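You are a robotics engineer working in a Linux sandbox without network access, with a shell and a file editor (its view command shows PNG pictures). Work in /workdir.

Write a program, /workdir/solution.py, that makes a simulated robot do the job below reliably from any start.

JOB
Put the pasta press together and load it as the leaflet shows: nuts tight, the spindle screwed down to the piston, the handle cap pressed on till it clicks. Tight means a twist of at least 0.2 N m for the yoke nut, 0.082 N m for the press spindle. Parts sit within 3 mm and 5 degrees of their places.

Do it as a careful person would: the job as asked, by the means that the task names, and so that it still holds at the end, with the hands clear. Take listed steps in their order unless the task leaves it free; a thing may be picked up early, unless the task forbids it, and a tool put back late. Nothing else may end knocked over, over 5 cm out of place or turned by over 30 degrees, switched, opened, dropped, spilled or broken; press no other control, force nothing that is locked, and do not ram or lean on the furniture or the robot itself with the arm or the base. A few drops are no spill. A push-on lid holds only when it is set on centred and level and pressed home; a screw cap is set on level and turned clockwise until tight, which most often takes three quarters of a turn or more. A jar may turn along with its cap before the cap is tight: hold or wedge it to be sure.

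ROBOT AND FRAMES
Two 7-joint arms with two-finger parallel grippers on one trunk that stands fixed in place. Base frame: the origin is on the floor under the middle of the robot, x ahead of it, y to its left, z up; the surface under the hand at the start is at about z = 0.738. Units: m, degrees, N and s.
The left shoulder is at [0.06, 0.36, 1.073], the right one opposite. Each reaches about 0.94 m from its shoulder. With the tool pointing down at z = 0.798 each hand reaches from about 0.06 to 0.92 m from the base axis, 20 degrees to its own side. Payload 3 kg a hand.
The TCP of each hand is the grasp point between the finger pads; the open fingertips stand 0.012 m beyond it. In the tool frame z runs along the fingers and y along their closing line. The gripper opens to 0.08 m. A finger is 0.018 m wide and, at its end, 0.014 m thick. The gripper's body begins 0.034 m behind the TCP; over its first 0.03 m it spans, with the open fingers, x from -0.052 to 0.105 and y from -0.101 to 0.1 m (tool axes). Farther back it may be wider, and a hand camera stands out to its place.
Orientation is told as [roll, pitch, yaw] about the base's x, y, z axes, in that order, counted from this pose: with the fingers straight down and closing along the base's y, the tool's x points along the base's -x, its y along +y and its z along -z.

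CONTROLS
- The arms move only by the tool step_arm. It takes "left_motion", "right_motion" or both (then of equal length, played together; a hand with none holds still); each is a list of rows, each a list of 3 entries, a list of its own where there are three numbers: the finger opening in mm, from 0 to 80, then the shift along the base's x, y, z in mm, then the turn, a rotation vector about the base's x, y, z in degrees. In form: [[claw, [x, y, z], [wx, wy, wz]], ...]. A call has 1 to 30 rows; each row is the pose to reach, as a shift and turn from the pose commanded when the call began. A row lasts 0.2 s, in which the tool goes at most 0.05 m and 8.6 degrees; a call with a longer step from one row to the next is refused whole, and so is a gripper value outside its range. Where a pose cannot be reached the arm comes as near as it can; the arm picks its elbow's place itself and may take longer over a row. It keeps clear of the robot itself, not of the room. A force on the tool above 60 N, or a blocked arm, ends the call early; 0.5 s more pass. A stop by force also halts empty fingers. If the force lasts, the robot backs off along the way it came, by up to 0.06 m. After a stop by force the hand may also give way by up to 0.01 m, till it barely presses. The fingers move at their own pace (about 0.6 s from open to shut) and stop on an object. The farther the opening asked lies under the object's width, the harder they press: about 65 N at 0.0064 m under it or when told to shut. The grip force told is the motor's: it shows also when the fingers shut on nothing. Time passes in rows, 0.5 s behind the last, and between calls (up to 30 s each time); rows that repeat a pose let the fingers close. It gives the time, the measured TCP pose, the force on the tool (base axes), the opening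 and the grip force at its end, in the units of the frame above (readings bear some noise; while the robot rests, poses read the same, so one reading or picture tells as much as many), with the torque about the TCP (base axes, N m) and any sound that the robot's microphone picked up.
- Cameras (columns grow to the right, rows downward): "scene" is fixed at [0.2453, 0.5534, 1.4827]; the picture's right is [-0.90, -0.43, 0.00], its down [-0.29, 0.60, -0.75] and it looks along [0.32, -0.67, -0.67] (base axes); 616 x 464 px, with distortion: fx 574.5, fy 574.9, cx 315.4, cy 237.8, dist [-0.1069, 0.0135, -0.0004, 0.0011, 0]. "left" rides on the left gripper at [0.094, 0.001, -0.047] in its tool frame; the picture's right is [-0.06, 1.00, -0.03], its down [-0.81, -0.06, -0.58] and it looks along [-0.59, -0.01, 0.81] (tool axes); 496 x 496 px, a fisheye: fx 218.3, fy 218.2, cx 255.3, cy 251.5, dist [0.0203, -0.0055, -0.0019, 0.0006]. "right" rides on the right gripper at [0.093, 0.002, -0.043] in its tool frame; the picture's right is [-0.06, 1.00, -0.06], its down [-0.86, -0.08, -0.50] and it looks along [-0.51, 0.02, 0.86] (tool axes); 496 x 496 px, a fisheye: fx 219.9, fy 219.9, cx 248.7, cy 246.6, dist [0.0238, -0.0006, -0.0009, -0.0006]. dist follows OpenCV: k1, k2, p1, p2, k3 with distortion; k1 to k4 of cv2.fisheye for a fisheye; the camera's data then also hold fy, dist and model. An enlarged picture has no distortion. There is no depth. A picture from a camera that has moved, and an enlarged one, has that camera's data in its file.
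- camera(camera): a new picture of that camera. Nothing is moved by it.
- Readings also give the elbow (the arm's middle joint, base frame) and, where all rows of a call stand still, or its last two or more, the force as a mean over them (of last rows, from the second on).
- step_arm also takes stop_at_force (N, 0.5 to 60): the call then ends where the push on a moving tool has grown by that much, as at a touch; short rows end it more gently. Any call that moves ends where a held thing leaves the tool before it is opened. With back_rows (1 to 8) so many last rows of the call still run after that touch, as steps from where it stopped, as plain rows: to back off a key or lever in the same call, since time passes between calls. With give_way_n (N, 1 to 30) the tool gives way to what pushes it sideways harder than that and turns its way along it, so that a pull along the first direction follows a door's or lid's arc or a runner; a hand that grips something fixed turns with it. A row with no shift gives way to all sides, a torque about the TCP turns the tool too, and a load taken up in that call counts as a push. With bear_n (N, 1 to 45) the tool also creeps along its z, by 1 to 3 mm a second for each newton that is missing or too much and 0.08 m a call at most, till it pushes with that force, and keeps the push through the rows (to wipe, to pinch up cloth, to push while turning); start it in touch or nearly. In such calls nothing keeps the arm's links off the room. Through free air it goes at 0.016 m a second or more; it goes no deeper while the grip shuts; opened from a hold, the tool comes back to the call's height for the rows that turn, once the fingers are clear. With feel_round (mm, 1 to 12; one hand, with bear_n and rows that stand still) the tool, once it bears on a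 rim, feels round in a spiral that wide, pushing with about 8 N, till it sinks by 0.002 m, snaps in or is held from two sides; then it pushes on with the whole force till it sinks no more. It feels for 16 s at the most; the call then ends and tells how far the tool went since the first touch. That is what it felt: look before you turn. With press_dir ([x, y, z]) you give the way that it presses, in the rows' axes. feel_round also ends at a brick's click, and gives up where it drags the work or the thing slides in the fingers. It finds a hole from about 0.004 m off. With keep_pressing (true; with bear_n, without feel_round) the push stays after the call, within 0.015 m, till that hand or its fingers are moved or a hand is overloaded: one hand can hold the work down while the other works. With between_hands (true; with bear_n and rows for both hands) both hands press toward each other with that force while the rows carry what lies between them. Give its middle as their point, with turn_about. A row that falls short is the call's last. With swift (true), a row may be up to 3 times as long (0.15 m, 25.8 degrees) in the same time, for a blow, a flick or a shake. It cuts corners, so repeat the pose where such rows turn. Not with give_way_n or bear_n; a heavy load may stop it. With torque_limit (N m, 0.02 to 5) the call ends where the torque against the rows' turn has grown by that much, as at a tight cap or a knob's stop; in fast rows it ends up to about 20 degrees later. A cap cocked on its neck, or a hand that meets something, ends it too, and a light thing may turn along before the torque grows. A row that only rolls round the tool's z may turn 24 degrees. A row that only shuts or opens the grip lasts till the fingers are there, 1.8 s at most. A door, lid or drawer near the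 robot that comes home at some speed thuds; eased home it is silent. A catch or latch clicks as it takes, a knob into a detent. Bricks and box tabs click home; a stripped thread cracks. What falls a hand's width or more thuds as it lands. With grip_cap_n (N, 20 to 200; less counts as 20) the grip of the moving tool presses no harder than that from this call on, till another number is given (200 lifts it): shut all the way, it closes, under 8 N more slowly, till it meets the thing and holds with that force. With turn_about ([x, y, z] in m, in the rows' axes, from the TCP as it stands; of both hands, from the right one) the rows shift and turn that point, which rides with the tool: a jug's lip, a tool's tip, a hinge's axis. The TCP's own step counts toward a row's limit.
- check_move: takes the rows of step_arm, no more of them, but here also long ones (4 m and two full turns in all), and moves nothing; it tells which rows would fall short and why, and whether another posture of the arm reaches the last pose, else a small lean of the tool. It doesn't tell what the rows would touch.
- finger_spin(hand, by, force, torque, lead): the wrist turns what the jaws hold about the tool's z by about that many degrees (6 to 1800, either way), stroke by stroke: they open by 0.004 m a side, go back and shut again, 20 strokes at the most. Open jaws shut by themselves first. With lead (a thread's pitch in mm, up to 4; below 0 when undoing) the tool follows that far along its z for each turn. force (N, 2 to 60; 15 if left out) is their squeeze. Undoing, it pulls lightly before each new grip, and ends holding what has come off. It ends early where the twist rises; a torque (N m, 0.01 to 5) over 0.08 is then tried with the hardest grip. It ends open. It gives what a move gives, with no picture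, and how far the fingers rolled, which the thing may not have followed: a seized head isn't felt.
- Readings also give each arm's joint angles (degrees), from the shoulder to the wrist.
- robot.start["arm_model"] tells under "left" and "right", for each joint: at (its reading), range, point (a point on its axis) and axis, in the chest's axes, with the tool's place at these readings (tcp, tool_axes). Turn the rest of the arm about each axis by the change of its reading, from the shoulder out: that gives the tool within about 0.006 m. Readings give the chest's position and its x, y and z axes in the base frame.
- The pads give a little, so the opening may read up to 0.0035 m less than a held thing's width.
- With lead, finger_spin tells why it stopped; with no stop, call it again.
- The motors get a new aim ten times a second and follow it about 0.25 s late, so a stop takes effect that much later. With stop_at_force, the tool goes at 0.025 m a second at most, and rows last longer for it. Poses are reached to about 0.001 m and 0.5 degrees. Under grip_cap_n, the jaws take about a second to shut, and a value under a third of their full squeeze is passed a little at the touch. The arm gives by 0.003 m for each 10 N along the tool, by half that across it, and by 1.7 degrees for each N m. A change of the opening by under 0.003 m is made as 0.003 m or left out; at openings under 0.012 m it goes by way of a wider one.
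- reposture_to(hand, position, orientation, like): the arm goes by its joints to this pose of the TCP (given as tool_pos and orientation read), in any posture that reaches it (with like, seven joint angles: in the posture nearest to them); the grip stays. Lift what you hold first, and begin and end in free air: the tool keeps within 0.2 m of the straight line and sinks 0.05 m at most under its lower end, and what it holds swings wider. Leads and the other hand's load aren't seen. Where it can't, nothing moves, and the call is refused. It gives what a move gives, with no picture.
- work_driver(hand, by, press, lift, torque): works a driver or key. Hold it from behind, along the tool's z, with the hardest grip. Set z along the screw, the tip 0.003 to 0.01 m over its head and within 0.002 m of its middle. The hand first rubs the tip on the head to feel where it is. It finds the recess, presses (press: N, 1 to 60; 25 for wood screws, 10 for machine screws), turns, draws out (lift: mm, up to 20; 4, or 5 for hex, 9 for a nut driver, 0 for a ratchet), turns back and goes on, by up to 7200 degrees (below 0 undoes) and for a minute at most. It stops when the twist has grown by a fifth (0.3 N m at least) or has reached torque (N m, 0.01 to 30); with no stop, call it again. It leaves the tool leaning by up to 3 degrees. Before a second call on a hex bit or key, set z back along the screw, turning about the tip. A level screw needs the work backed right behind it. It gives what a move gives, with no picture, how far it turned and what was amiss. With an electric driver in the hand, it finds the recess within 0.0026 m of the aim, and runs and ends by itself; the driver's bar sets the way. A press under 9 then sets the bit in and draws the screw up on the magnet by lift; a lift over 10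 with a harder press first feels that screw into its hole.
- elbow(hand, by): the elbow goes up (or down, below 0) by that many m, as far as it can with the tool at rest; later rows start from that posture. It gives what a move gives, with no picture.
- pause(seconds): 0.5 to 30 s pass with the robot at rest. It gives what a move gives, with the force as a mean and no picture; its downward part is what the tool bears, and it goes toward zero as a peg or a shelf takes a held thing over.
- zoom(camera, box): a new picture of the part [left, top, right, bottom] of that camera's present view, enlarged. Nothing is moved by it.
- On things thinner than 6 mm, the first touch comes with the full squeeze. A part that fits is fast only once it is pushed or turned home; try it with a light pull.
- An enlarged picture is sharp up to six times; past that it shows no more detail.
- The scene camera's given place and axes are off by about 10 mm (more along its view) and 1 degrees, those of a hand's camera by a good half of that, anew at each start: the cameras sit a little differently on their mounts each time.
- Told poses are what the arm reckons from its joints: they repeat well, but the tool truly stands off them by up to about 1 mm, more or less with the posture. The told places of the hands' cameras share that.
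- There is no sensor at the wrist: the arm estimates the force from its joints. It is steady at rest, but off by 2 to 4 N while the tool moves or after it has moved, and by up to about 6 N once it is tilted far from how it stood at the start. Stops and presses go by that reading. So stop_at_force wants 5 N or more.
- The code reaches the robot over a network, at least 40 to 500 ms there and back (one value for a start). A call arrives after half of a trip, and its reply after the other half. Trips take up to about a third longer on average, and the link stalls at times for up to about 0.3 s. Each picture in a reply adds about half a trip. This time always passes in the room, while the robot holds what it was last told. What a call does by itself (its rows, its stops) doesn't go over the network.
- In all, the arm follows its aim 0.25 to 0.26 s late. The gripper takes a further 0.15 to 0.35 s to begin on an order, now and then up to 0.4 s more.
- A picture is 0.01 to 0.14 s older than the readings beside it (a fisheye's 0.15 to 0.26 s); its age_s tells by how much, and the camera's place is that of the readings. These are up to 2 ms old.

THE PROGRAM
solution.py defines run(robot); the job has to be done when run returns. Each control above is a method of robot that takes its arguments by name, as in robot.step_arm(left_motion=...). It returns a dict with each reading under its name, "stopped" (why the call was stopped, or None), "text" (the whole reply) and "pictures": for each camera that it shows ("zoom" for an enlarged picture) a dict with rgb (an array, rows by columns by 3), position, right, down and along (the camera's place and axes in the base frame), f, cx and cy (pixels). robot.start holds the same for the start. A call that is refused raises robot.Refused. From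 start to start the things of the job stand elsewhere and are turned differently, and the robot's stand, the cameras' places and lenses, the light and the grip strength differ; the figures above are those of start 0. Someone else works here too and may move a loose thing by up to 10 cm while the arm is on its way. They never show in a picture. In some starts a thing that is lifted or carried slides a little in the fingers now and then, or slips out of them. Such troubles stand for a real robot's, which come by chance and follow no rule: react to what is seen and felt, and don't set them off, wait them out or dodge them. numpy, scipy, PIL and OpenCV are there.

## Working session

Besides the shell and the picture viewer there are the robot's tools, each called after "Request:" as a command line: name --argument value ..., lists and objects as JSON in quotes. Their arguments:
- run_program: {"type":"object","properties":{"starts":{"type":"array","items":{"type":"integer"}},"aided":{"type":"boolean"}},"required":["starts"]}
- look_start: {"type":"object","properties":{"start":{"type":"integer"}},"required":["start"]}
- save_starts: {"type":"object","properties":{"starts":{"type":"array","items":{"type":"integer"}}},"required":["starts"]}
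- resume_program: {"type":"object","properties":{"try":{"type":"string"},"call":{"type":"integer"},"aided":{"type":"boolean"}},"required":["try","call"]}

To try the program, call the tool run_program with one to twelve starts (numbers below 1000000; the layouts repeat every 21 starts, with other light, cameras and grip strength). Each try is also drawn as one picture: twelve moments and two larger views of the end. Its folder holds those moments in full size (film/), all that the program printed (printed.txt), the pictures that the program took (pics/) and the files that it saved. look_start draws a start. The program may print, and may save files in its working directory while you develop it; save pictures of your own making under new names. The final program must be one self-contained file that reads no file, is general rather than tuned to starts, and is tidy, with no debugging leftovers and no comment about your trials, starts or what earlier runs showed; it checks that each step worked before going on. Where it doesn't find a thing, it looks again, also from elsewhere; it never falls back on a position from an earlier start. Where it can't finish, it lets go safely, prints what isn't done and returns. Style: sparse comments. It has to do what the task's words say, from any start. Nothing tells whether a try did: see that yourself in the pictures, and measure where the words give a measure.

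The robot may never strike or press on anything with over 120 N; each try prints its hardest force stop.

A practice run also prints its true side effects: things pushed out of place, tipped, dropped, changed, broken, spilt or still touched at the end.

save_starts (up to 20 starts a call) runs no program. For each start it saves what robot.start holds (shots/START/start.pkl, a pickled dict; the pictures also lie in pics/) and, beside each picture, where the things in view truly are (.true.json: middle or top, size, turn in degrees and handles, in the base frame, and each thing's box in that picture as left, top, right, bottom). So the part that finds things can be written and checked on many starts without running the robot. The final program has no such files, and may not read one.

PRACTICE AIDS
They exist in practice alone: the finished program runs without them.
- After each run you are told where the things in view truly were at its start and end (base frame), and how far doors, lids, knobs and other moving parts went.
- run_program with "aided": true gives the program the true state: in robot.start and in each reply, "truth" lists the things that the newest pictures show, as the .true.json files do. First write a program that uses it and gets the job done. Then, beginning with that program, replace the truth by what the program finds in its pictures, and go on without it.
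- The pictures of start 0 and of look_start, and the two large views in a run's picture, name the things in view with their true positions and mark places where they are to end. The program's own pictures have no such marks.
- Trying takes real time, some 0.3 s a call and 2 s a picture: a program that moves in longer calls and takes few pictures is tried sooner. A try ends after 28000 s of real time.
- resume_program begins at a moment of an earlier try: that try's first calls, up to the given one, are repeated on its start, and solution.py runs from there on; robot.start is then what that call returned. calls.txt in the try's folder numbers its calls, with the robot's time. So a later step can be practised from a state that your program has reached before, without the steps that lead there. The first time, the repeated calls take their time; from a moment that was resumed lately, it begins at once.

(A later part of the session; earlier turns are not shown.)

Request:
run_program --starts '[77,78,79,80,81,82,85,86,92,93,97,104]'

```text
start 77: the program ran to its end; ended at 2471 s after 1082 calls; force stops 0; side effects: none; picture: runs/053_start77/film.png
truly, at the start (base frame, m): bronze die middle [0.537, -0.007, 0.745], turned -8.0 degrees; press barrel middle [0.473, 0.238, 0.785], turned -26.0 degrees; roll of stiff dough middle [0.548, 0.137, 0.77], turned 26.0 degrees; press piston middle [0.407, 0.129, 0.755], turned 16.0 degrees; press pillar middle [0.732, -0.161, 0.811], turned -120.0 degrees; press pillar middle [0.691, -0.23, 0.811], turned 104.0 degrees; press yoke middle [0.734, 0.209, 0.75], turned 35.0 degrees; press handle middle [0.643, -0.223, 0.745], turned -114.0 degrees; yoke nut middle [0.434, -0.144, 0.745], turned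 -77.0 degrees; yoke nut middle [0.724, -0.01, 0.745], turned 86.0 degrees; press spindle middle [0.693, -0.281, 0.807], turned -162.0 degrees; handle cap middle [0.843, -0.213, 0.747], turned 11.0 degrees; peg board middle [0.713, -0.228, 0.757], turned -110.0 degrees
truly, at the end (base frame, m): bronze die middle [0.674, 0.021, 0.815], turned 74.0 degrees; press barrel middle [0.674, 0.021, 0.86], turned -24.0 degrees; roll of stiff dough middle [0.672, 0.021, 0.855], turned 44.0 degrees; press piston middle [0.674, 0.022, 0.907], turned -97.0 degrees; press pillar middle [0.681, 0.078, 0.875], turned -142.0 degrees; press pillar middle [0.666, -0.034, 0.875], turned 95.0 degrees; press yoke middle [0.673, 0.022, 0.95], turned 83.0 degrees; press handle middle [0.673, 0.022, 1.025], turned 66.0 degrees; yoke nut middle [0.666, -0.035, 0.962], turned -56.0 degrees; yoke nut middle [0.681, 0.078, 0.962], turned 81.0 degrees; press spindle middle [0.673, 0.022, 0.983], turned -24.0 degrees; handle cap middle [0.673, 0.022, 1.042], turned 69.0 degrees
The pasta press is put together and loaded.

start 78: the program ran to its end; ended at 1835 s after 847 calls; force stops 0; side effects: none; picture: runs/053_start78/film.png
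truly, at the start (base frame, m): bronze die middle [0.505, -0.163, 0.751], turned -24.0 degrees; press barrel middle [0.504, 0.022, 0.792], turned 148.0 degrees; roll of stiff dough middle [0.613, 0.343, 0.778], turned 41.0 degrees; press piston middle [0.612, 0.245, 0.762], turned 18.0 degrees; press pillar middle [0.709, -0.053, 0.82], turned -122.0 degrees; press pillar middle [0.713, -0.146, 0.82], turned -57.0 degrees; press yoke middle [0.577, -0.114, 0.756], turned 166.0 degrees; press handle middle [0.47, 0.191, 0.751], turned -112.0 degrees; yoke nut middle [0.836, 0.032, 0.751], turned -167.0 degrees; yoke nut middle [0.867, -0.027, 0.751], turned 78.0 degrees; press spindle middle [0.73, -0.184, 0.815], turned 85.0 degrees; handle cap middle [0.797, 0.191, 0.753], turned 141.0 degrees; hard cheese cube middle [0.701, 0.426, 0.764], turned -105.0 degrees; hard cheese cube middle [0.715, 0.471, 0.764], turned -113.0 degrees; sauce pot lid middle [0.545, 0.454, 0.758], turned -101.0 degrees; cheese board middle [0.715, 0.471, 0.749], turned -107.0 degrees
truly, at the end (base frame, m): bronze die middle [0.71, 0.093, 0.824], turned -139.0 degrees; press barrel middle [0.711, 0.093, 0.87], turned 172.0 degrees; roll of stiff dough middle [0.711, 0.094, 0.866], turned 47.0 degrees; press piston middle [0.711, 0.093, 0.918], turned 0.0 degrees; press pillar middle [0.706, 0.151, 0.886], turned -134.0 degrees; press pillar middle [0.715, 0.035, 0.886], turned -95.0 degrees; press yoke middle [0.711, 0.092, 0.963], turned 95.0 degrees; press handle middle [0.71, 0.093, 1.04], turned -82.0 degrees; yoke nut middle [0.715, 0.035, 0.976], turned -70.0 degrees; yoke nut middle [0.705, 0.151, 0.976], turned -14.0 degrees; press spindle middle [0.711, 0.092, 0.997],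 turned 7.0 degrees; handle cap middle [0.711, 0.092, 1.058], turned 21.0 degrees
The pasta press is put together and loaded.

start 79: the program ran to its end; ended at 1736 s after 681 calls; force stops 0; side effects: none; picture: runs/053_start79/film.png
truly, at the start (base frame, m): bronze die middle [0.543, -0.089, 0.745], turned -133.0 degrees; press barrel middle [0.832, -0.176, 0.786], turned 93.0 degrees; roll of stiff dough middle [0.639, 0.018, 0.771], turned -82.0 degrees; press piston middle [0.54, 0.085, 0.756], turned 168.0 degrees; press pillar middle [0.794, -0.346, 0.813], turned 88.0 degrees; press pillar middle [0.79, -0.389, 0.813], turned -4.0 degrees; press yoke middle [0.767, 0.05, 0.75], turned 56.0 degrees; press handle middle [0.456, -0.291, 0.745], turned -73.0 degrees; yoke nut middle [0.835, -0.242, 0.745], turned 52.0 degrees; yoke nut middle [0.619, -0.154, 0.745], turned -161.0 degrees; press spindle middle [0.796, -0.469, 0.808], turned 65.0 degrees; handle cap middle [0.569, -0.3, 0.747], turned 164.0 degrees; sauce pot lid middle [0.633, 0.229, 0.752], turned -115.0 degrees; sauce pot middle [0.66, 0.308, 0.757], turned -80.0 degrees
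truly, at the end (base frame, m): bronze die middle [0.713, -0.166, 0.817], turned 11.0 degrees; press barrel middle [0.713, -0.166, 0.864], turned 16.0 degrees; roll of stiff dough middle [0.714, -0.167, 0.858], turned -123.0 degrees; press piston middle [0.713, -0.165, 0.91], turned 112.0 degrees; press pillar middle [0.702, -0.222, 0.878], turned 63.0 degrees; press pillar middle [0.724, -0.109, 0.878], turned 12.0 degrees; press yoke middle [0.713, -0.166, 0.954], turned 79.0 degrees; press handle middle [0.713, -0.166, 1.03], turned -139.0 degrees; yoke nut middle [0.724, -0.109, 0.967], turned 173.0 degrees; yoke nut middle [0.702, -0.222, 0.967], turned 59.0 degrees; press spindle middle [0.713, -0.166, 0.988], turned 129.0 degrees; handle cap middle [0.713, -0.166, 1.048], turned 178.0 degrees
The pasta press is put together and loaded.

start 80: the program ran to its end; ended at 1522 s after 652 calls; force stops 0; side effects: none; picture: runs/053_start80/film.png
truly, at the start (base frame, m): bronze die middle [0.485, -0.314, 0.753], turned -31.0 degrees; press barrel middle [0.837, -0.069, 0.795], turned 9.0 degrees; roll of stiff dough middle [0.524, 0.094, 0.78], turned 26.0 degrees; press piston middle [0.545, 0.241, 0.764], turned 76.0 degrees; press pillar middle [0.712, -0.184, 0.822], turned -1.0 degrees; press pillar middle [0.697, -0.227, 0.822], turned -90.0 degrees; press yoke middle [0.774, 0.175, 0.758], turned -151.0 degrees; press handle middle [0.521, -0.184, 0.753], turned -71.0 degrees; yoke nut middle [0.598, 0.119, 0.753], turned -167.0 degrees; yoke nut middle [0.861, -0.287, 0.753], turned 101.0 degrees; press spindle middle [0.708, -0.294, 0.818], turned -83.0 degrees; handle cap middle [0.522, 0.027, 0.755], turned 142.0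 degrees; peg board middle [0.715, -0.223, 0.766], turned -79.0 degrees
truly, at the end (base frame, m): bronze die middle [0.718, -0.019, 0.826], turned -156.0 degrees; press barrel middle [0.717, -0.018, 0.874], turned 28.0 degrees; roll of stiff dough middle [0.719, -0.018, 0.868], turned -21.0 degrees; press piston middle [0.717, -0.019, 0.922], turned 78.0 degrees; press pillar middle [0.711, -0.077, 0.889], turned 2.0 degrees; press pillar middle [0.724, 0.04, 0.889], turned -113.0 degrees; press yoke middle [0.717, -0.018, 0.967], turned 84.0 degrees; press handle middle [0.717, -0.018, 1.045], turned -81.0 degrees; yoke nut middle [0.711, -0.077, 0.98], turned -81.0 degrees; yoke nut middle [0.723, 0.041, 0.98], turned 157.0 degrees; press spindle middle [0.717, -0.018, 1.002], turned 9.0 degrees; handle cap middle [0.717, -0.018, 1.064], turned 132.0 degrees
The pasta press is put together and loaded.

start 81: the program ran to its end; ended at 2060 s after 990 calls; force stops 0; side effects: none; picture: runs/053_start81/film.png
truly, at the start (base frame, m): bronze die middle [0.661, -0.153, 0.755], turned 122.0 degrees; press barrel middle [0.57, 0.363, 0.795], turned 71.0 degrees; roll of stiff dough middle [0.835, 0.166, 0.781], turned 159.0 degrees; press piston middle [0.687, 0.117, 0.766], turned -158.0 degrees; press pillar middle [0.833, -0.011, 0.822], turned -148.0 degrees; press pillar middle [0.841, -0.07, 0.822], turned -152.0 degrees; press yoke middle [0.562, 0.047, 0.76], turned -68.0 degrees; press handle middle [0.81, 0.339, 0.755], turned -79.0 degrees; yoke nut middle [0.613, 0.264, 0.755], turned 62.0 degrees; yoke nut middle [0.673, -0.007, 0.755], turned 41.0 degrees; press spindle middle [0.869, -0.112, 0.817], turned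 -92.0 degrees; handle cap middle [0.75, -0.204, 0.757], turned 146.0 degrees; sauce pot lid middle [0.636, 0.419, 0.762], turned -71.0 degrees
truly, at the end (base frame, m): bronze die middle [0.781, 0.146, 0.825], turned -139.0 degrees; press barrel middle [0.781, 0.145, 0.871], turned 70.0 degrees; roll of stiff dough middle [0.782, 0.144, 0.866], turned -174.0 degrees; press piston middle [0.782, 0.145, 0.918], turned 116.0 degrees; press pillar middle [0.768, 0.201, 0.886], turned -155.0 degrees; press pillar middle [0.794, 0.091, 0.886], turned -48.0 degrees; press yoke middle [0.781, 0.146, 0.961], turned -77.0 degrees; press handle middle [0.781, 0.146, 1.036], turned -54.0 degrees; yoke nut middle [0.794, 0.09, 0.974], turned -55.0 degrees; yoke nut middle [0.767, 0.201, 0.974], turned -113.0 degrees; press spindle middle [0.781, 0.146, 0.994], turned -55.0 degrees; handle cap middle [0.781, 0.146, 1.054], turned 51.0 degrees
The pasta press is put together and loaded.

start 82: the program ran to its end; ended at 1818 s after 728 calls; force stops 0; side effects: none; picture: runs/053_start82/film.png
truly, at the start (base frame, m): bronze die middle [0.759, 0.399, 0.752], turned -156.0 degrees; press barrel middle [0.457, 0.026, 0.793], turned 70.0 degrees; roll of stiff dough middle [0.622, 0.216, 0.778], turned -60.0 degrees; press piston middle [0.606, 0.305, 0.763], turned -8.0 degrees; press pillar middle [0.713, -0.154, 0.821], turned 11.0 degrees; press pillar middle [0.713, -0.206, 0.821], turned 74.0 degrees; press yoke middle [0.462, -0.205, 0.757], turned 174.0 degrees; press handle middle [0.404, 0.178, 0.752], turned -121.0 degrees; yoke nut middle [0.745, 0.05, 0.752], turned -118.0 degrees; yoke nut middle [0.561, -0.016, 0.752],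 turned -144.0 degrees; press spindle middle [0.689, -0.244, 0.817], turned 80.0 degrees; handle cap middle [0.537, 0.063, 0.754], turned 75.0 degrees; pasta press leaflet middle [0.89, 0.045, 0.879], turned -81.0 degrees; peg board middle [0.704, -0.187, 0.765], turned -105.0 degrees; sauce pot lid middle [0.465, 0.437, 0.758], turned -82.0 degrees
truly, at the end (base frame, m): bronze die middle [0.652, 0.062, 0.825], turned -68.0 degrees; press barrel middle [0.651, 0.062, 0.873], turned 34.0 degrees; roll of stiff dough middle [0.651, 0.062, 0.868], turned -1.0 degrees; press piston middle [0.652, 0.062, 0.921], turned 29.0 degrees; press pillar middle [0.648, 0.122, 0.889], turned 23.0 degrees; press pillar middle [0.656, 0.003, 0.889], turned 106.0 degrees; press yoke middle [0.652, 0.063, 0.967], turned -86.0 degrees; press handle middle [0.652, 0.063, 1.045], turned -77.0 degrees; yoke nut middle [0.648, 0.122, 0.98], turned 21.0 degrees; yoke nut middle [0.656, 0.003, 0.98], turned 109.0 degrees; press spindle middle [0.652, 0.063, 1.002], turned -76.0 degrees; handle cap middle [0.652, 0.063, 1.064], turned 18.0 degrees; sauce pot lid middle [0.465, 0.437, 0.758], turned -82.0 degrees; sauce pot middle [0.523, 0.546, 0.764], turned -86.0 degrees
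The pasta press is put together and loaded.

start 85: the program ran to its end; ended at 1450 s after 532 calls; force stops 0; side effects: none; picture: runs/053_start85/film.png
truly, at the start (base frame, m): bronze die middle [0.5, -0.269, 0.746], turned -131.0 degrees; press barrel middle [0.912, 0.114, 0.786], turned -143.0 degrees; roll of stiff dough middle [0.674, 0.139, 0.772], turned -152.0 degrees; press piston middle [0.754, 0.023, 0.756], turned 110.0 degrees; press pillar middle [0.737, -0.249, 0.813], turned 84.0 degrees; press pillar middle [0.75, -0.286, 0.813], turned -13.0 degrees; press yoke middle [0.505, -0.129, 0.751], turned -50.0 degrees; press handle middle [0.599, -0.357, 0.746], turned 67.0 degrees; yoke nut middle [0.557, 0.108, 0.746], turned -110.0 degrees; yoke nut middle [0.605, -0.463, 0.746], turned -139.0 degrees; press spindle middle [0.711, -0.333, 0.809], turned -160.0 degrees; handle cap middle [0.521, -0.324, 0.748], turned -177.0 degrees
truly, at the end (base frame, m): bronze die middle [0.68, -0.119, 0.817], turned 140.0 degrees; press barrel middle [0.68, -0.12, 0.863], turned -142.0 degrees; roll of stiff dough middle [0.681, -0.118, 0.859], turned -141.0 degrees; press piston middle [0.68, -0.12, 0.911], turned 111.0 degrees; press pillar middle [0.671, -0.176, 0.879], turned 36.0 degrees; press pillar middle [0.69, -0.062, 0.879], turned -21.0 degrees; press yoke middle [0.681, -0.119, 0.955], turned -99.0 degrees; press handle middle [0.681, -0.119, 1.031], turned 87.0 degrees; yoke nut middle [0.671, -0.176, 0.968], turned 125.0 degrees; yoke nut middle [0.689, -0.062, 0.968], turned -141.0 degrees; press spindle middle [0.681, -0.119, 0.989], turned 88.0 degrees; handle cap middle [0.681, -0.119, 1.049], turned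 -160.0 degrees
The pasta press is put together and loaded.

start 86: the program ran to its end; ended at 2331 s after 1008 calls; force stops 0; side effects: none; picture: runs/053_start86/film.png
truly, at the start (base frame, m): bronze die middle [0.878, -0.137, 0.738], turned 134.0 degrees; press barrel middle [0.66, -0.003, 0.777], turned 46.0 degrees; roll of stiff dough middle [0.773, 0.293, 0.763], turned 61.0 degrees; press piston middle [0.556, 0.252, 0.748], turned -87.0 degrees; press pillar middle [0.753, -0.132, 0.804], turned -14.0 degrees; press pillar middle [0.774, -0.192, 0.804], turned -141.0 degrees; press yoke middle [0.819, 0.188, 0.742], turned 76.0 degrees; press handle middle [0.84, 0.043, 0.738], turned 132.0 degrees; yoke nut middle [0.588, -0.027, 0.738], turned -155.0 degrees; yoke nut middle [0.581, -0.114, 0.738], turned -30.0 degrees; press spindle middle [0.82, -0.21, 0.799], turned 153.0 degrees; handle cap middle [0.484, 0.084, 0.74], turned 174.0 degrees; sauce pot lid middle [0.61, 0.403, 0.744], turned -69.0 degrees; sauce pot middle [0.529, 0.469, 0.752], turned -119.0 degrees; peg board middle [0.781, -0.169, 0.75], turned -47.0 degrees
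truly, at the end (base frame, m): bronze die middle [0.745, 0.065, 0.808], turned 136.0 degrees; press barrel middle [0.745, 0.065, 0.853], turned 3.0 degrees; roll of stiff dough middle [0.745, 0.065, 0.848], turned 77.0 degrees; press piston middle [0.746, 0.065, 0.899], turned -65.0 degrees; press pillar middle [0.757, 0.009, 0.868], turned -16.0 degrees; press pillar middle [0.733, 0.121, 0.868], turned -144.0 degrees; press yoke middle [0.746, 0.065, 0.943], turned 102.0 degrees; press handle middle [0.746, 0.065, 1.017], turned 143.0 degrees; yoke nut middle [0.733, 0.12, 0.955], turned -4.0 degrees; yoke nut middle [0.757, 0.009, 0.955], turned -141.0 degrees; press spindle middle [0.746, 0.065, 0.976], turned -38.0 degrees; handle cap middle [0.746, 0.065, 1.035], turned 161.0 degrees; sauce pot middle [0.529, 0.469, 0.752], turned -119.0 degrees
The pasta press is put together and loaded.

start 92: the program ran to its end; ended at 1390 s after 731 calls; force stops 0; side effects: none; picture: runs/053_start92/film.png
truly, at the start (base frame, m): bronze die middle [0.599, -0.197, 0.748], turned -176.0 degrees; press barrel middle [0.701, 0.077, 0.787], turned -56.0 degrees; roll of stiff dough middle [0.541, 0.049, 0.773], turned 6.0 degrees; press piston middle [0.793, 0.007, 0.758], turned -126.0 degrees; press pillar middle [0.814, -0.235, 0.814], turned -120.0 degrees; press pillar middle [0.777, -0.295, 0.814], turned 60.0 degrees; press yoke middle [0.819, 0.254, 0.752], turned -53.0 degrees; press handle middle [0.826, -0.152, 0.748], turned -29.0 degrees; yoke nut middle [0.634, -0.277, 0.748], turned -16.0 degrees; yoke nut middle [0.619, -0.045, 0.748], turned -53.0 degrees; press spindle middle [0.778, -0.36, 0.809], turned 11.0 degrees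; handle cap middle [0.597, -0.365, 0.749], turned 139.0 degrees; sauce pot lid middle [0.504, 0.243, 0.754], turned -95.0 degrees; sauce pot middle [0.528, 0.322, 0.76], turned -79.0 degrees; hard cheese cube middle [0.597, 0.205, 0.761], turned -121.0 degrees; hard cheese cube middle [0.625, 0.249, 0.761], turned -129.0 degrees
truly, at the end (base frame, m): bronze die middle [0.599, -0.197, 0.748], turned -176.0 degrees; press barrel middle [0.701, 0.077, 0.787], turned -56.0 degrees; roll of stiff dough middle [0.541, 0.049, 0.773], turned 6.0 degrees; press piston middle [0.793, 0.007, 0.758], turned -126.0 degrees; press pillar middle [0.814, -0.235, 0.814], turned -120.0 degrees; press pillar middle [0.5, -0.095, 0.802], turned 52.0 degrees; press yoke middle [0.794, 0.233, 0.752], turned -51.0 degrees; press handle middle [0.743, -0.117, 0.748], turned -6.0 degrees; yoke nut middle [0.634, -0.277, 0.748], turned -16.0 degrees; yoke nut middle [0.399, 0.045, 0.748], turned -178.0 degrees; press spindle middle [0.778, -0.36, 0.809], turned 11.0 degrees; handle cap middle [0.597, -0.365, 0.749], turned 139.0 degrees
Not done: die, barrel, dough, piston, pillar, pillar, yoke, nut, nut, spindle, handle, cap; the handle is nowhere to be seen.

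start 93: the program ran to its end; ended at 1697 s after 770 calls; force stops 0; side effects: none; picture: runs/053_start93/film.png
truly, at the start (base frame, m): bronze die middle [0.668, 0.237, 0.743], turned -71.0 degrees; press barrel middle [0.726, 0.135, 0.785], turned 119.0 degrees; roll of stiff dough middle [0.726, 0.019, 0.77], turned 125.0 degrees; press piston middle [0.723, 0.259, 0.754], turned 117.0 degrees; press pillar middle [0.756, -0.071, 0.813], turned 55.0 degrees; press pillar middle [0.775, -0.139, 0.813], turned 162.0 degrees; press yoke middle [0.742, 0.39, 0.748], turned 83.0 degrees; press handle middle [0.558, 0.039, 0.743], turned -90.0 degrees; yoke nut middle [0.452, 0.271, 0.743], turned 77.0 degrees; yoke nut middle [0.688, -0.135, 0.743], turned -114.0 degrees; press spindle middle [0.798, -0.169, 0.808], turned -150.0 degrees; handle cap middle [0.467, -0.096, 0.745], turned -168.0 degrees; sauce pot lid middle [0.524, 0.464, 0.749], turned -86.0 degrees; sauce pot middle [0.454, 0.523, 0.754], turned -127.0 degrees; hard cheese cube middle [0.625, 0.478, 0.756], turned -65.0 degrees; hard cheese cube middle [0.653, 0.431, 0.756], turned -57.0 degrees
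truly, at the end (base frame, m): bronze die middle [0.648, 0.099, 0.817], turned 125.0 degrees; press barrel middle [0.648, 0.099, 0.865], turned -139.0 degrees; roll of stiff dough middle [0.65, 0.099, 0.86], turned 85.0 degrees; press piston middle [0.647, 0.099, 0.914], turned 20.0 degrees; press pillar middle [0.652, 0.039, 0.881], turned 68.0 degrees; press pillar middle [0.643, 0.158, 0.881], turned -110.0 degrees; press yoke middle [0.647, 0.099, 0.96], turned 95.0 degrees; press handle middle [0.648, 0.099, 1.039], turned -78.0 degrees; yoke nut middle [0.643, 0.159, 0.973], turned -73.0 degrees; yoke nut middle [0.652, 0.039, 0.973], turned -153.0 degrees; press spindle middle [0.647, 0.099, 0.995], turned 12.0 degrees; handle cap middle [0.647, 0.099, 1.057], turned -135.0 degrees; sauce pot middle [0.454, 0.523, 0.754], turned -127.0 degrees
The pasta press is put together and loaded.

start 97: the program ran to its end; ended at 3075 s after 1548 calls; force stops 0; side effects: none; picture: runs/053_start97/film.png
truly, at the start (base frame, m): bronze die middle [0.687, 0.236, 0.754], turned -37.0 degrees; press barrel middle [0.851, 0.462, 0.794], turned 26.0 degrees; roll of stiff dough middle [0.846, 0.273, 0.78], turned 102.0 degrees; press piston middle [0.764, 0.026, 0.765], turned 47.0 degrees; press pillar middle [0.812, -0.029, 0.82], turned 80.0 degrees; press pillar middle [0.811, -0.115, 0.82], turned -138.0 degrees; press yoke middle [0.635, 0.354, 0.759], turned -135.0 degrees; press handle middle [0.555, -0.051, 0.754], turned -67.0 degrees; yoke nut middle [0.633, 0.155, 0.754], turned 39.0 degrees; yoke nut middle [0.829, 0.16, 0.754], turned 152.0 degrees; press spindle middle [0.823, -0.153, 0.816], turned 177.0 degrees; handle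 cap middle [0.557, 0.232, 0.756], turned 116.0 degrees
truly, at the end (base frame, m): bronze die middle [0.75, 0.183, 0.824], turned -50.0 degrees; press barrel middle [0.75, 0.183, 0.869], turned 76.0 degrees; roll of stiff dough middle [0.752, 0.183, 0.865], turned 97.0 degrees; press piston middle [0.751, 0.183, 0.916], turned 115.0 degrees; press pillar middle [0.762, 0.239, 0.885], turned 57.0 degrees; press pillar middle [0.738, 0.128, 0.885], turned -143.0 degrees; press yoke middle [0.75, 0.183, 0.959], turned 78.0 degrees; press handle middle [0.561, 0.031, 0.758], turned -60.0 degrees; yoke nut middle [0.738, 0.128, 0.971], turned 113.0 degrees; yoke nut middle [0.762, 0.239, 0.971], turned 155.0 degrees; press spindle middle [0.75, 0.183, 0.992], turned -69.0 degrees; handle cap middle [0.557, 0.232, 0.756], turned 116.0 degrees
Not done: handle, cap; the handle is not where it was.

start 104: the program ran to its end; ended at 2330 s after 1103 calls; force stops 0; side effects: none; picture: runs/053_start104/film.png
truly, at the start (base frame, m): bronze die middle [0.559, -0.355, 0.742], turned 4.0 degrees; press barrel middle [0.803, -0.183, 0.781], turned -100.0 degrees; roll of stiff dough middle [0.822, -0.092, 0.767], turned -104.0 degrees; press piston middle [0.59, -0.047, 0.753], turned 139.0 degrees; press pillar middle [0.793, -0.259, 0.807], turned 146.0 degrees; press pillar middle [0.785, -0.299, 0.807], turned -103.0 degrees; press yoke middle [0.466, -0.337, 0.747], turned 83.0 degrees; press handle middle [0.862, 0.047, 0.742], turned 68.0 degrees; yoke nut middle [0.517, -0.171, 0.742], turned 26.0 degrees; yoke nut middle [0.644, -0.405, 0.742], turned -65.0 degrees; press spindle middle [0.765, -0.378, 0.803], turned -16.0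 degrees; handle cap middle [0.731, -0.018, 0.744], turned -139.0 degrees; sauce pot lid middle [0.678, 0.14, 0.749], turned -136.0 degrees; hard cheese cube middle [0.817, 0.142, 0.755], turned -91.0 degrees; hard cheese cube middle [0.819, 0.193, 0.755], turned -99.0 degrees; cheese board middle [0.819, 0.193, 0.74], turned -93.0 degrees
truly, at the end (base frame, m): bronze die middle [0.736, -0.175, 0.811], turned -87.0 degrees; press barrel middle [0.736, -0.175, 0.856], turned 110.0 degrees; roll of stiff dough middle [0.736, -0.175, 0.851], turned 133.0 degrees; press piston middle [0.736, -0.175, 0.902], turned -150.0 degrees; press pillar middle [0.726, -0.23, 0.871], turned 46.0 degrees; press pillar middle [0.745, -0.12, 0.871], turned -138.0 degrees; press yoke middle [0.736, -0.175, 0.944], turned 80.0 degrees; press handle middle [0.736, -0.175, 1.018], turned 122.0 degrees; yoke nut middle [0.745, -0.12, 0.956], turned -124.0 degrees; yoke nut middle [0.726, -0.23, 0.956], turned 62.0 degrees; press spindle middle [0.736, -0.175, 0.977], turned 33.0 degrees; handle cap middle [0.736, -0.175, 1.035], turned -24.0 degrees
The pasta press is put together and loaded.
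```

```bash
cd /workdir; tmp/sm 053 600; grep -l BUG runs/053*/log.txt; C=4000 tmp/ev 053_start92 | cut -c1-1500
```

```text
77: !#200 die missed | F(die 0 1.26) | SLIP(die#270 r8 z869.) | thud#270 | F(die 0 1.27) | SLIP(die#340 r5 z868.7) | thud#340 | F(die 0 1.24) | !#542 piston missed | SLIP(pillar#578 r6 z881.9) | F(pil 0 1.72) | nutx3 | SLIP(handle#905 r8 z1010.2) | thud#905 | F(han 0 1.25)
78: SLIP(piston#342 r6 z962.7) | thud#342 | F(pis 0 1.54) | slid(yoke#487 2,3,0d s0.57) | SLIP(spindle#707 r7 z862.4) | slid(spindle#711 2,19,0d s0.27) | slid(spindle#720 -2,6,-0d s0.44) | !#720 spindle has shifted in fingers | slid(spindle#752 1,12,0d s0.53)
79: 
80: slid(dough#240 -1,3,-1d s0.3) | !#260 piston missed | F(pis 0 1.37)
81: slid(piston#602 2,-0,6d s0.54) | slid(yoke#693 0,6,-1d s0.56)
82: !#321 piston missed | F(pis 0 1.34)
85: 
86: slid(dough#628 -7,1,-7d s0.31)
92: F(han 0 0.0) | !#329 handle missed | F(han 0 0.0) | !#529 handle lost | F(han 0 0.0) | !#720 handle lost
93: SLIP(die#163 r5 z927.7) | thud#163 | F(die 0 1.01) | SLIP(die#229 r6 z780.4) | F(die 0 1.12) | slid(dough#386 -1,-3,-0d s0.36) | slid(piston#419 2,-0,6d s0.52)
97: SLIP(pillar#242 r6 z981.) | thud#242 | thud#243 | F(pil 90 0.56) | SLIP(pillar#359 r5 z911.3) | thud#359 | F(pil 0 1.66) | SLIP(barrel#496 r5 z891.9) | F(bar 92.7 0.49) | F(bar 92.7 0.62) | F(bar 0 1.43) | slid(dough#713 -15,3,-14d s0.25) | SLIP(handle#1037 r10 z1097.7) | thud#1037 | F(han 0 0.78) | !#1098 handle missed | F(han 0 0.75) | !#1160 handle missed | F(han 0 0.78) | slid(handle#1232 -4,-1,0d s0.22) | !#1232 handle could not be set down | !#1248 handle missed | F(han 0 0.7) | !#1306 handle missed | F(han 0 0.76) | !#1363 handle missed | F(han 0 0.77) | !#1430 handle missed | F(han 0 0
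104: SLIP(pillar#131 r11 z1110.9) | thud#131 | F(pil 90 0.86) | slid(pillar#207 -5,4,0d s0.66) | F(pil 0 1.45) | SLIP(pillar#274 r7 z921.2) | thud#274 | F(pil 0 1.28) | slid(dough#346 -7,4,-7d s0.32) | slid(dough#356 -6,4,-7d s0.31) | slid(die#484 -3,0,-7d s0.65) | diex2 | SLIP(nut#694 r7 z1004.6) | thud#694 | F(nut 180 1.04) | F(nut 0 0.93) | SLIP(handle#981 r10 z790.8) | F(han 0 1.14)
LEAFLET -0.7 265 77 [-0.31 -0.84 -0.19] [-0.48 -0.7 ]|LEAFLET 0 2187 1182 [0.18 -0.01 0.59] [0.22 -0.22]|LEAFLET 0.7 1202 563 [0.2 -0.06 0.6 ] [0.62 0.39]|SURVEY 740.04 [728.53 -111.03 740.04] 94.44 0.46 [('spindle', 1.27), ('nut', 1.22), ('nut', 1.18), ('piston', |STUCK ['yoke', 'handle']|raking budget left 58 28.99|RAKE yoke [('l', -18, 0, 90)]
PICK pillar 6.09 right 0 0 [777.33 -294.43 750.9 ]|sight pillar [0.47 0.22] 0.0 0.5 1.0|opening 17.0 17.0|SET DOWN pillar [500. -95.52 740.04]|in hand pillar [0.29 -0.31 -0.02] 0.03 0.59 0|foot [0.13 -0.04 -0.42]|sight pillar [-0.11 0.17] 0.0 0.49 1.0
PICK pillar 8.98 left -18 0 [500.02 -95.39 740.04]|sight pillar [-0.4 -0.35] 0.0 0.5 1.0|opening 16.4 17.0
 PUSH yoke 0, 90, 0.034) 3.49 -143.47 0.0|in hand pillar [-0.27 -0.11 0.69] -0.04 0.47 0|sight yoke [-1.21 -1.1 ] -0.12 0.56 1.0|sight yoke [0.07 -0.13] -0.44 0.44 1.0|sight yoke [2.48 -0.66] 2.69 0.45 1.0|SET DOWN pillar [500. -95.52 740.04]|in hand pillar [-1.29 0.4 0.74] -0.19 0.63 0|foot [-0.09 -0.32 -0.98]|sight pillar [-0.17 0.98] 0.0 0.49 1.0|STUCK ['handle']|raking budget left 1174 93.5|RAKE handle [('r', 0, -62, 270), ('r', 0, 0, 0), ('r', 0, 0, 0), ('r', 0, 0, 0), ('r', 0, 0, 0)]
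PICK nut 16.58 left -10 0 [618.5 -45.07 740.04]|sight nut [-1.8 -1.1] 0.0 0.57 1.0|opening 27.0 28.33|SET DOWN nut [400. 44.48 740.04]|in hand nut [0.05 -0.18 0.27] -0.03 0.59 0|foot [-0.31 0.19 -0.08]|sight nut [0.37 -0.15] 0.0 0.57 1.0
PICK pillar 1.87 right 0 0 [499.74 -94.85 740.04]|sight pillar [0.4 0.42] 0.0 0.48 1.0|opening 17.0 17.0
 PUSH handle -62, 270, 0.02232) 9.61 60.69 9.0|in hand pillar [-0.34 -0.24 0.04] -0.05 0.58 0|sight handle [0.31 -0.41] -0.13 0.58 0.9|sight handle [-0.1 0.16] 0.02 0.47 0.86|sight handle [-0.01 -0.81] 1.06 0.49 0.9
 PUSH handle 0, 0, 0.034) 18.43 162.44 16.0|in hand pillar [0.1 0.03 0.17] -0.02 0.63 0|sight handle [-0.24 0.49] -0.05 0.6 0.79|sight handle [0.12 0.06] -0.12 0.61 0.53|sight handle [4.44 2.42] 5.25 0.62 0.54
 PUSH handle 0, 0, 0.034) 13.78 167.52 16.0|in hand pillar [0.18 -0.32 0.09] 0.02 0.66 0|sight handle [0.19 0.1 ] 0.18 0.57 0.51|sight handle [-0.35 -0.22] -0.4 0.39 0.32|sight handle [12.87 -7.68] 6.66 0.11 0.32|sight handle [8.4 2.32] 6.97 0.54 0.44
 PUSH handle 0, 0, 0.034) 9.99 174.28 9.0|in hand pillar [-0.16 0.27 -0.23] 0.03 0.59 0|sight handle [0.29 -0.03] 0.11 0.35 0.2|sight handle [0.02 -0.09] 0.0 0.3 0.14|sight handle [5. -0.45] 0.0 0.2 0.14|sight handle [2.67 -2.06] 1.9 0.34 0.2| poses [(0, 0.0)] leaning 0 0.0 [8.18 -22.23 66.16] 1.2|FOUND handle 0 [745.81 -118.31 754.72] 175.46 1.03 0.0|TROUBLE the handle is not where it was|SET DOWN pillar [500. -95.52 740.04]|in hand pillar [0.04 0.09 0.13] -0.04 0.57 0|foot [0.36 0.14 -0.11]|sight pillar [-0.19 -0.2 ] 0.0 0.5 1.0| poses [(0, 0.0)] leaning 0 0.0 [8.29 -21.57 66.74] 1.33|FOUND handle 0 [746.66 -118.44 754.9 ] 175.6 1.03 0.0|TROUBLE <run_path>.Lost: the handle is nowhere to be seen| poses [(0, 0.0)] leaning 0 0.0 [8.28 -21.16 67.13] 1.41|FOUND handle 0 [741.92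 -118.13 754.92] 175.6 1.03 0.0|TROUBLE <run_path>.Lost: the handle is nowhere to be seen
```

```bash
cd /workdir && sed -n 135,297p src/c_shapes.py; sed -n '/^def rated/,$p' src/d_find.py; grep -n "^def \|^[A-Z_, ]* = " src/d_find.py
```

```text
    def moved(self, pos, axes=None):
        return Thing(self.kind, self.scale, pos, self.axes if axes is None else axes)

    def tipped(self, spot, yaw, angle):
        """The thing resting on a spot, tipped by an angle."""
        axes = yawed(yaw) @ turn([0, angle, 0])
        height = self.shape.height if angle == 180 else -axes[2, 0] * self.shape.solids[0].half[0]
        return self.moved(spot + at_height(-axes[:, 2] * self.shape.height / 2, height) * self.scale, axes)

    def propped(self, pitch, roll):
        """The thing with one end and one side raised by about so many mm."""
        level = yawed(self.yaw)
        length, breadth, _ = np.ptp(self.rim @ level, axis=0) / MM
        spin = level @ turn([0, heading([length, pitch]), 0]) @ turn([heading([breadth, roll]), 0, 0]) @ level.T
        thing = self.moved(self.middle + spin @ (self.pos - self.middle), spin @ self.axes)
        return thing.moved(thing.pos + UP * (self.rim[:, 2].min() - thing.rim[:, 2].min()))

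    def reverse(self):
        """Lets the other end count as the foot."""
        self.pos, self.axes = self.world([0, 0, self.shape.height]), self.axes * (1, -1, -1)

    def world(self, points):
        return self.pos + (np.asarray(points) * self.scale) @ self.axes.T

    def local(self, points):
        return (points - self.pos) @ self.axes / self.scale

    @property
    def yaw(self):
        return wrap(heading(self.axes[:, 1]) - 90)

    @property
    def upright(self):
        return self.axes[2, 2] > 0.9997

    @property
    def lying(self):
        return abs(self.axes[2, 2]) < 0.6

    @property
    def slant(self):
        """The angle from upright at which the thing rests."""
        return SLANTS.get(self.kind, 90) if self.lying else 0 if self.axes[2, 2] > 0 else 180

    @property
    def middle(self):
        return self.world([0, 0, self.shape.height / 2])

    @property
    def rim(self):
        """Points all round the thing."""
        return self.world(self.shape.rim)

    @property
    def reach(self):
        return np.hypot(self.shape.radius, self.shape.height / 2) * self.scale

    def distance(self, points, beneath=True):
        points = self.local(points)
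        return self.scale * np.min([s.distance(points, beneath and not self.slant) for s in self.shape.solids], axis=0)

    def hides(self, eye, points):
        eye, points = self.local(eye), self.local(points)
        return np.any([s.blocks(eye, points) for s in self.shape.solids], axis=0)

    def edges_from(self, eye):
        """Points and tangents of the edges that face an eye."""
        edges = np.vstack([self.shape.edges] + [f for s in self.shape.solids for f in s.flanks(self.local(eye))])
        edges = edges[~self.hides(eye, self.world(edges[:, :3]))]
        return self.world(edges[:, :3]), edges[:, 3:] @ self.axes.T

    def outline(self, view, others=()):
        points, tangents = self.edges_from(view.pos)
        shown = view.sees(points, past_fingers=False)
        for thing in others:
            shown &= ~thing.hides(view.pos, points)
        return points[shown], tangents[shown]

    def share_shown(self, view, others):
        return len(self.outline(view, others)[0]) / max(1, len(self.edges_from(view.pos)[0]))


# ---------------------------------------------------------------- fitting shapes to edges

def shift(direction, spread=30.0):
    """A way in which a fit may move a thing: shift, turn and growth per mm, and the expected mm."""
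    return np.r_[np.asarray(direction) * MM, 0, 0, 0, 0, spread]


def swing(axis, lever, spread=30.0):
    return np.r_[0, 0, 0, np.asarray(axis) / lever, 0, spread]


SLIDE = [shift([1, 0, 0]), shift([0, 1, 0])]
GROW = np.r_[0, 0, 0, 0, 0, 0, 1 / 150, 30.0]


def edge_evidence(thing, view, ways, pivot, reach, others):
    """Per outline point: how each way moves it across its edge, and the edges found beside it (mm)."""
    points, tangents = thing.outline(view, others)
    if len(points) < 6:
        return None
    sight = unit(points - view.pos)
    across = np.cross(tangents, sight)
    weight, across = np.linalg.norm(across, axis=1), unit(across)
    px = view.project(points)
    per_mm = view.project(points + across * MM) - px
    along = unit(view.project(points + tangents * MM) - px)
    pixel = 1 / np.median(np.linalg.norm(per_mm, axis=1))
    offsets = np.linspace(-1, 1, 49) * (1.5 * reach + 2 * pixel)
    spacing = offsets[1] - offsets[0]
    sigma = round(2 * np.clip(max(0.2, spacing) / pixel, 0.9, 3)) / 2
    spots = px[:, None] + per_mm[:, None] * offsets[:, None]
    glint = 1 + 4 * round(1.2 / pixel) * bool(thing.lying and thing.kind == 'pillar')
    gx, gy = (view.sample(g, spots) for g in view.gradient(sigma, glint))
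    ax, ay = along[:, 0, None, None], along[:, 1, None, None]
    step, skew = (np.linalg.norm(g, axis=2) / np.sqrt(3) for g in (gx * ay - gy * ax, gx * ax + gy * ay))
    before, here, after = step[:, :-2], step[:, 1:-1], step[:, 2:]
    strength = np.maximum(here - skew[:, 1:-1] - 0.01, 0) / (here + 0.06) * ((here >= before) & (here > after))
    found = offsets[1:-1] + spacing * peak_offset(before, here, after)
    lever = points - pivot
    rates = across @ ways[:, :3].T + np.cross(lever, across) @ ways[:, 3:6].T + np.outer((lever * across).sum(axis=1), ways[:, 6])
    best = np.argsort(-strength, axis=1)[:, :5]
    return (rates / MM, np.take_along_axis(found, best, 1), np.take_along_axis(strength, best, 1),
            weight, np.full(len(points), max(0.25, 0.6 * pixel)))


def fit(thing, views, ways, reach, others=(), pivot=None):
    """The thing moved onto the edges within reach (mm) of it; its score is the share of outline found."""
    ways = np.array(ways)
    total = np.zeros(len(ways))
    stiffness = 4 / ways[:, 7] ** 2
    thing = thing.moved(thing.pos)
    for search, span in enumerate([r for r in (reach, reach / 3, reach / 9) if r > 1.2] + [1.0]):
        centre = pivot if pivot is not None else thing.middle if thing.lying else thing.pos
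        evidence = [e for v in views if (e := edge_evidence(thing, v, ways, centre, span, others))]
        if not evidence:
            return thing
        rates, found, strength, weight, sharpness = (np.concatenate(e) for e in zip(*evidence))

        def support(x, width):
            return strength * np.exp(-0.5 * ((found - (rates @ x)[:, None]) / np.maximum(width, sharpness)[:, None]) ** 2)

        x = np.zeros(len(ways))
        if search == 0:
            wide = ways[:, 7] > span / 3
            ticks = np.linspace(-span, span, (9, 9, 9, 7, 5, 3, 3)[wide.sum()])
            x = np.array(max(itertools.product(*(ticks if w else [0.0] for w in wide)),
                             key=lambda t: weight @ support(np.array(t), (ticks[1] - ticks[0]) / 2).max(axis=1)))
        for width in span * np.geomspace(0.3, 0.12, 8):
            pull = support(x, width)
            share = pull.sum(axis=1) + 1e-9
            trust = weight * share / (share + 0.1) * (0.25 / sharpness) ** 2
            x = np.linalg.solve((rates.T * trust) @ rates + np.diag(stiffness),
                                (rates.T * trust) @ ((pull * found).sum(axis=1) / share) - stiffness * total)
        total += x
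        change = x @ ways
        spin = turn(np.degrees(change[3:6]))
        thing = Thing(thing.kind, thing.scale * (1 + change[6]),
                      centre + change[:3] + spin @ (thing.pos - centre), spin @ thing.axes)
    thing.score = float(weight @ support(x, 0.4).max(axis=1) / (weight.sum() + 5))
    return thing
def rated(thing, views, bench, reach, free=False):
    """The thing fitted, with its likeness as score; free lets it lean on something."""
    ways, level = level_ways(thing), yawed(thing.yaw)
    if free:
        ways += [shift(UP, reach / 4), swing(level[:, 1], thing.reach / thing.scale, reach / 3)]
        ways += [swing(thing.axes[:, 0], thing.shape.breadth, reach / 3)] * (not thing.lying)
    thing = fit(thing, views, ways, reach, bench.things)
    shown = sum(thing.share_shown(view, bench.things) for view in views)
    mirroring = thing.kind in ON_BOARD and bench.stand.distance(thing.middle) < 10 * MM and thing.middle[2] > bench.table + 0.07
    thing.score = likeness(thing, views, bench.table, bench.things, 5 if mirroring else 1)
    thing.score *= shown > 1.1 and thing.rim[:, 2].min() > bench.table - 4.5 * MM
    return thing


def new_sights(part, views, earlier, grid, bench):
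    """Things like the part that the earlier views do not show, each with the spot on which it rests."""
    scale, found = part.scale, []
    for base, foot in ((None, 0), (bench.board, BOARD), (bench.stand, DECK)):
        level = grid.points(bench.table + (foot + 6) * scale)
        free = bench.room(level, beneath=False, enough=5 * MM) > 4.5 * MM
        if base:
            free &= base.distance(level) < part.reach
        for slant in {0, 0 if part.shape.long else SLANTS.get(part.kind, 90)} if free.any() else ():
            height = bench.table + (foot + (part.shape.radius if slant else LOOKS[part.kind].outline[0][0, 2])) * scale
            now, before = (edge_field(v, grid, height, [bench.stand]) for v in (views, earlier))
            old = ndimage.maximum_filter((now * before).sum(axis=0) / ((now ** 2).sum(axis=0) + 0.01), 3)
            for thing in candidates(part.kind, scale, bench.table + foot * scale, now * free * (old < 0.4), grid, 6, slant):
                spot = at_height(thing.middle, bench.table + foot * scale)
                if not base or base.distance(spot) < 0.3 * part.reach:
                    seen = rated(thing, best_views(thing, views, [bench.stand]), bench, 5)
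                    log('  fallen?', part.kind, foot, slant, thing.middle * 1e3, thing.yaw, thing.score, seen.score)  # dev
                    found.append((seen.score * thing.score, seen, spot))
    chosen = []
    for _, thing, spot in sorted(found, key=first, reverse=True):
        if thing.score > 0.25 and all(np.linalg.norm(spot - other) > 10 * MM for _, other in chosen):
            chosen.append((thing, spot))
    return chosen[:3]


def resting_pose(thing, spot, views, bench):
    """How the thing rests on a spot, by close views of it."""
    poses = [(0, 0)] + [(0, 180)] * (thing.kind in UPTURNED)
    poses += [(yaw, SLANTS.get(thing.kind, 90)) for yaw in range(0, 360, 30) if not thing.shape.long]
    level = sorted((rated(thing.tipped(spot, thing.yaw + yaw, slant), views, bench, 9) for yaw, slant in poses), key=score_of)
    props = [seen.propped(pitch, roll) for seen in level[-2:] for pitch in range(-24, 25, 12)
             for roll in ([0] if seen.lying else [-12, 0, 12])]
    leaning = rated(max((rated(prop, views, bench, 9, free=True) for prop in props), key=score_of), views, bench, 4, free=True)
    log('  poses', [(f.slant, round(float(f.score), 2)) for f in level[::-1][:4]], 'leaning', leaning.slant, leaning.score, np.degrees(np.arcsin(np.clip(leaning.axes[2], -1, 1))), (leaning.rim[:, 2].min() - bench.table) / MM)  # dev
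    if leaning.score < 1.15 * level[-1].score or leaning.middle[2] < thing.tipped(spot, 0, leaning.slant).middle[2] + 2 * MM:
        return level[-1]
    if thing.kind == 'handle':
        along, middle = leaning.axes[:, 0], leaning.middle
        leaning.axes = yawed(heading(along)) @ turn([0, -np.degrees(np.arcsin(along[2])), 0])
        leaning.pos += middle - leaning.middle
    return leaning


def square_of(spindle, views):
    """The spindle, turned as its square drive shows."""
    turned = [spindle.moved(spindle.pos, spindle.axes @ yawed(yaw)) for yaw in range(0, 90, 5)]
    return max((fit(thing, views, [swing(thing.axes[:, 2], 8, 1)], 1) for thing in turned), key=score_of)


def relief(views, grid, table):
    """Per cell the height at which the views agree on its pattern, else -1."""
    greys = [blur(np.log(v.rgb.mean(axis=2, dtype=np.float32) + 20), 1.0) for v in views]
    best, heights = np.full(grid.shape, 0.35), np.full(grid.shape, -1.0)
    for height in np.arange(0, 0.27, 5 * MM):
        points = grid.points(table + height)
        total = power = count = 0
        for view, grey in zip(views, greys):
            level = view.sample(grey, view.project(points))
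            slope = np.stack([cv2.Sobel(level, cv2.CV_32F, 1 - k, k, scale=0.3) for k in (0, 1)])
            shown = cv2.resize(view.sees(points[::4, ::4]).astype(np.float32), grid.shape[::-1]) > 0.9
            slope *= shown / np.sqrt((slope ** 2).sum(axis=0) + 0.006)
            total, power, count = total + slope, power + (slope ** 2).sum(axis=0), count + shown
        score = blur((total ** 2).sum(axis=0) - power, 1.2) / (
            blur(power * np.maximum(count - 1, 0), 1.2) + 0.1 * count * (count - 1) + 4)
        heights[score > best] = height
        best = np.maximum(best, score)
    for low in (0.1, 0.05):
        patches, _ = ndimage.label(heights > low)
        heights[(patches > 0) & (np.bincount(patches.ravel())[patches] < 40)] = -1
    return heights
5:def spots(radius, z):
9:ON_BOARD = ('pillar', 'spindle')
10:ONE_WAY_UP = ('die', 'barrel', 'nut', 'spindle', 'cap')
11:UPTURNED = ('yoke', 'nut', 'cap')
13:LOOKS = {
30:def edge_field(views, grid, z, others=()):
50:def candidates(kind, scale, foot, field, grid, count, slant=0):
76:def tint_of(thing, views, table, others=()):
95:def best_views(thing, views, others=(), count=8):
100:def level_ways(thing):
105:def likeness(thing, views, table, others, leeway=1.0):
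113:def spot_stand(views, table):
127:def find_stand(views, near, table):
135:def around(stand):
139:def find_board(views, table, known):
149:def find_parts(kinds, views, grid, table, known):
174:def rated(thing, views, bench, reach, free=False):
188:def new_sights(part, views, earlier, grid, bench):
213:def resting_pose(thing, spot, views, bench):
231:def square_of(spindle, views):
237:def relief(views, grid, table):
```

```bash
cd /workdir && grep -n "zoom" runs/053_start97/log.txt | awk -F'#' '{split($2,a," "); if (a[1]>1037 && a[1]<1100) printf "%s ", a[1]}'; C=1500 tmp/ev 053_start97 1037 1250
```

```text
1044 1049 1055 1061 1068 1075 1081 1087 1094 TROUBLE a part slipped out of the fingers| poses [(0, 0.57)] leaning 0 0.78 [-0.45 -5.28 84.7 ] 2.59|FOUND handle 0 [637.82 13.04 758.28] 97.33 0.46 0.78
PICK handle 6.72 left 0 0 [637.83 12.99 750.72]|sight handle [0.55 0.96] 0.23 0.27 1.0|opening 14.3 22.68|TROUBLE the handle is not where it was| poses [(0, 0.51)] leaning 0 0.75 [-0.06 19.17 70.83] 0.2|FOUND handle 0 [637.62 15.08 759.07] 97.32 1.0 0.75
PICK handle 18.72 left 0 0 [637.62 15.07 751.51]|sight handle [0.55 -0.16] 0.18 0.26 1.0|opening 14.4 22.68|TROUBLE the handle is not where it was|stock handle [0.84 -1.2 -4.74] 0.56| poses [(0, 0.51)] leaning 0 0.78 [-0.06 -12. 78. ] 1.59|FOUND handle 0 [637.4 13.58 758.9 ] 97.29 1.0 0.78
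PICK handle 13.63 left 0 45 [637.41 13.57 751.33]|sight handle [-0.02 0.12] 0.01 0.3 0.98|opening 13.6 15.12|SET DOWN handle [520. 51.29 746.77]|foot [0.39 -0.86 4.54]|in hand handle [-4.21 -0. -1.23] 0.18 0.22 0|TROUBLE the handle could not be set down|SET DOWN handle [520. 11.29 746.77]|foot [0.64 -0.03 5.87]|sight handle [-4.78 -0.48] 0.26 0.31 0.98
PICK handle 6.73 left 0 0 [515.86 10.77 746.77]|sight handle [6.92 0.03] 0.07 0.28 1.0|TROUBLE the handle is not where it was
```

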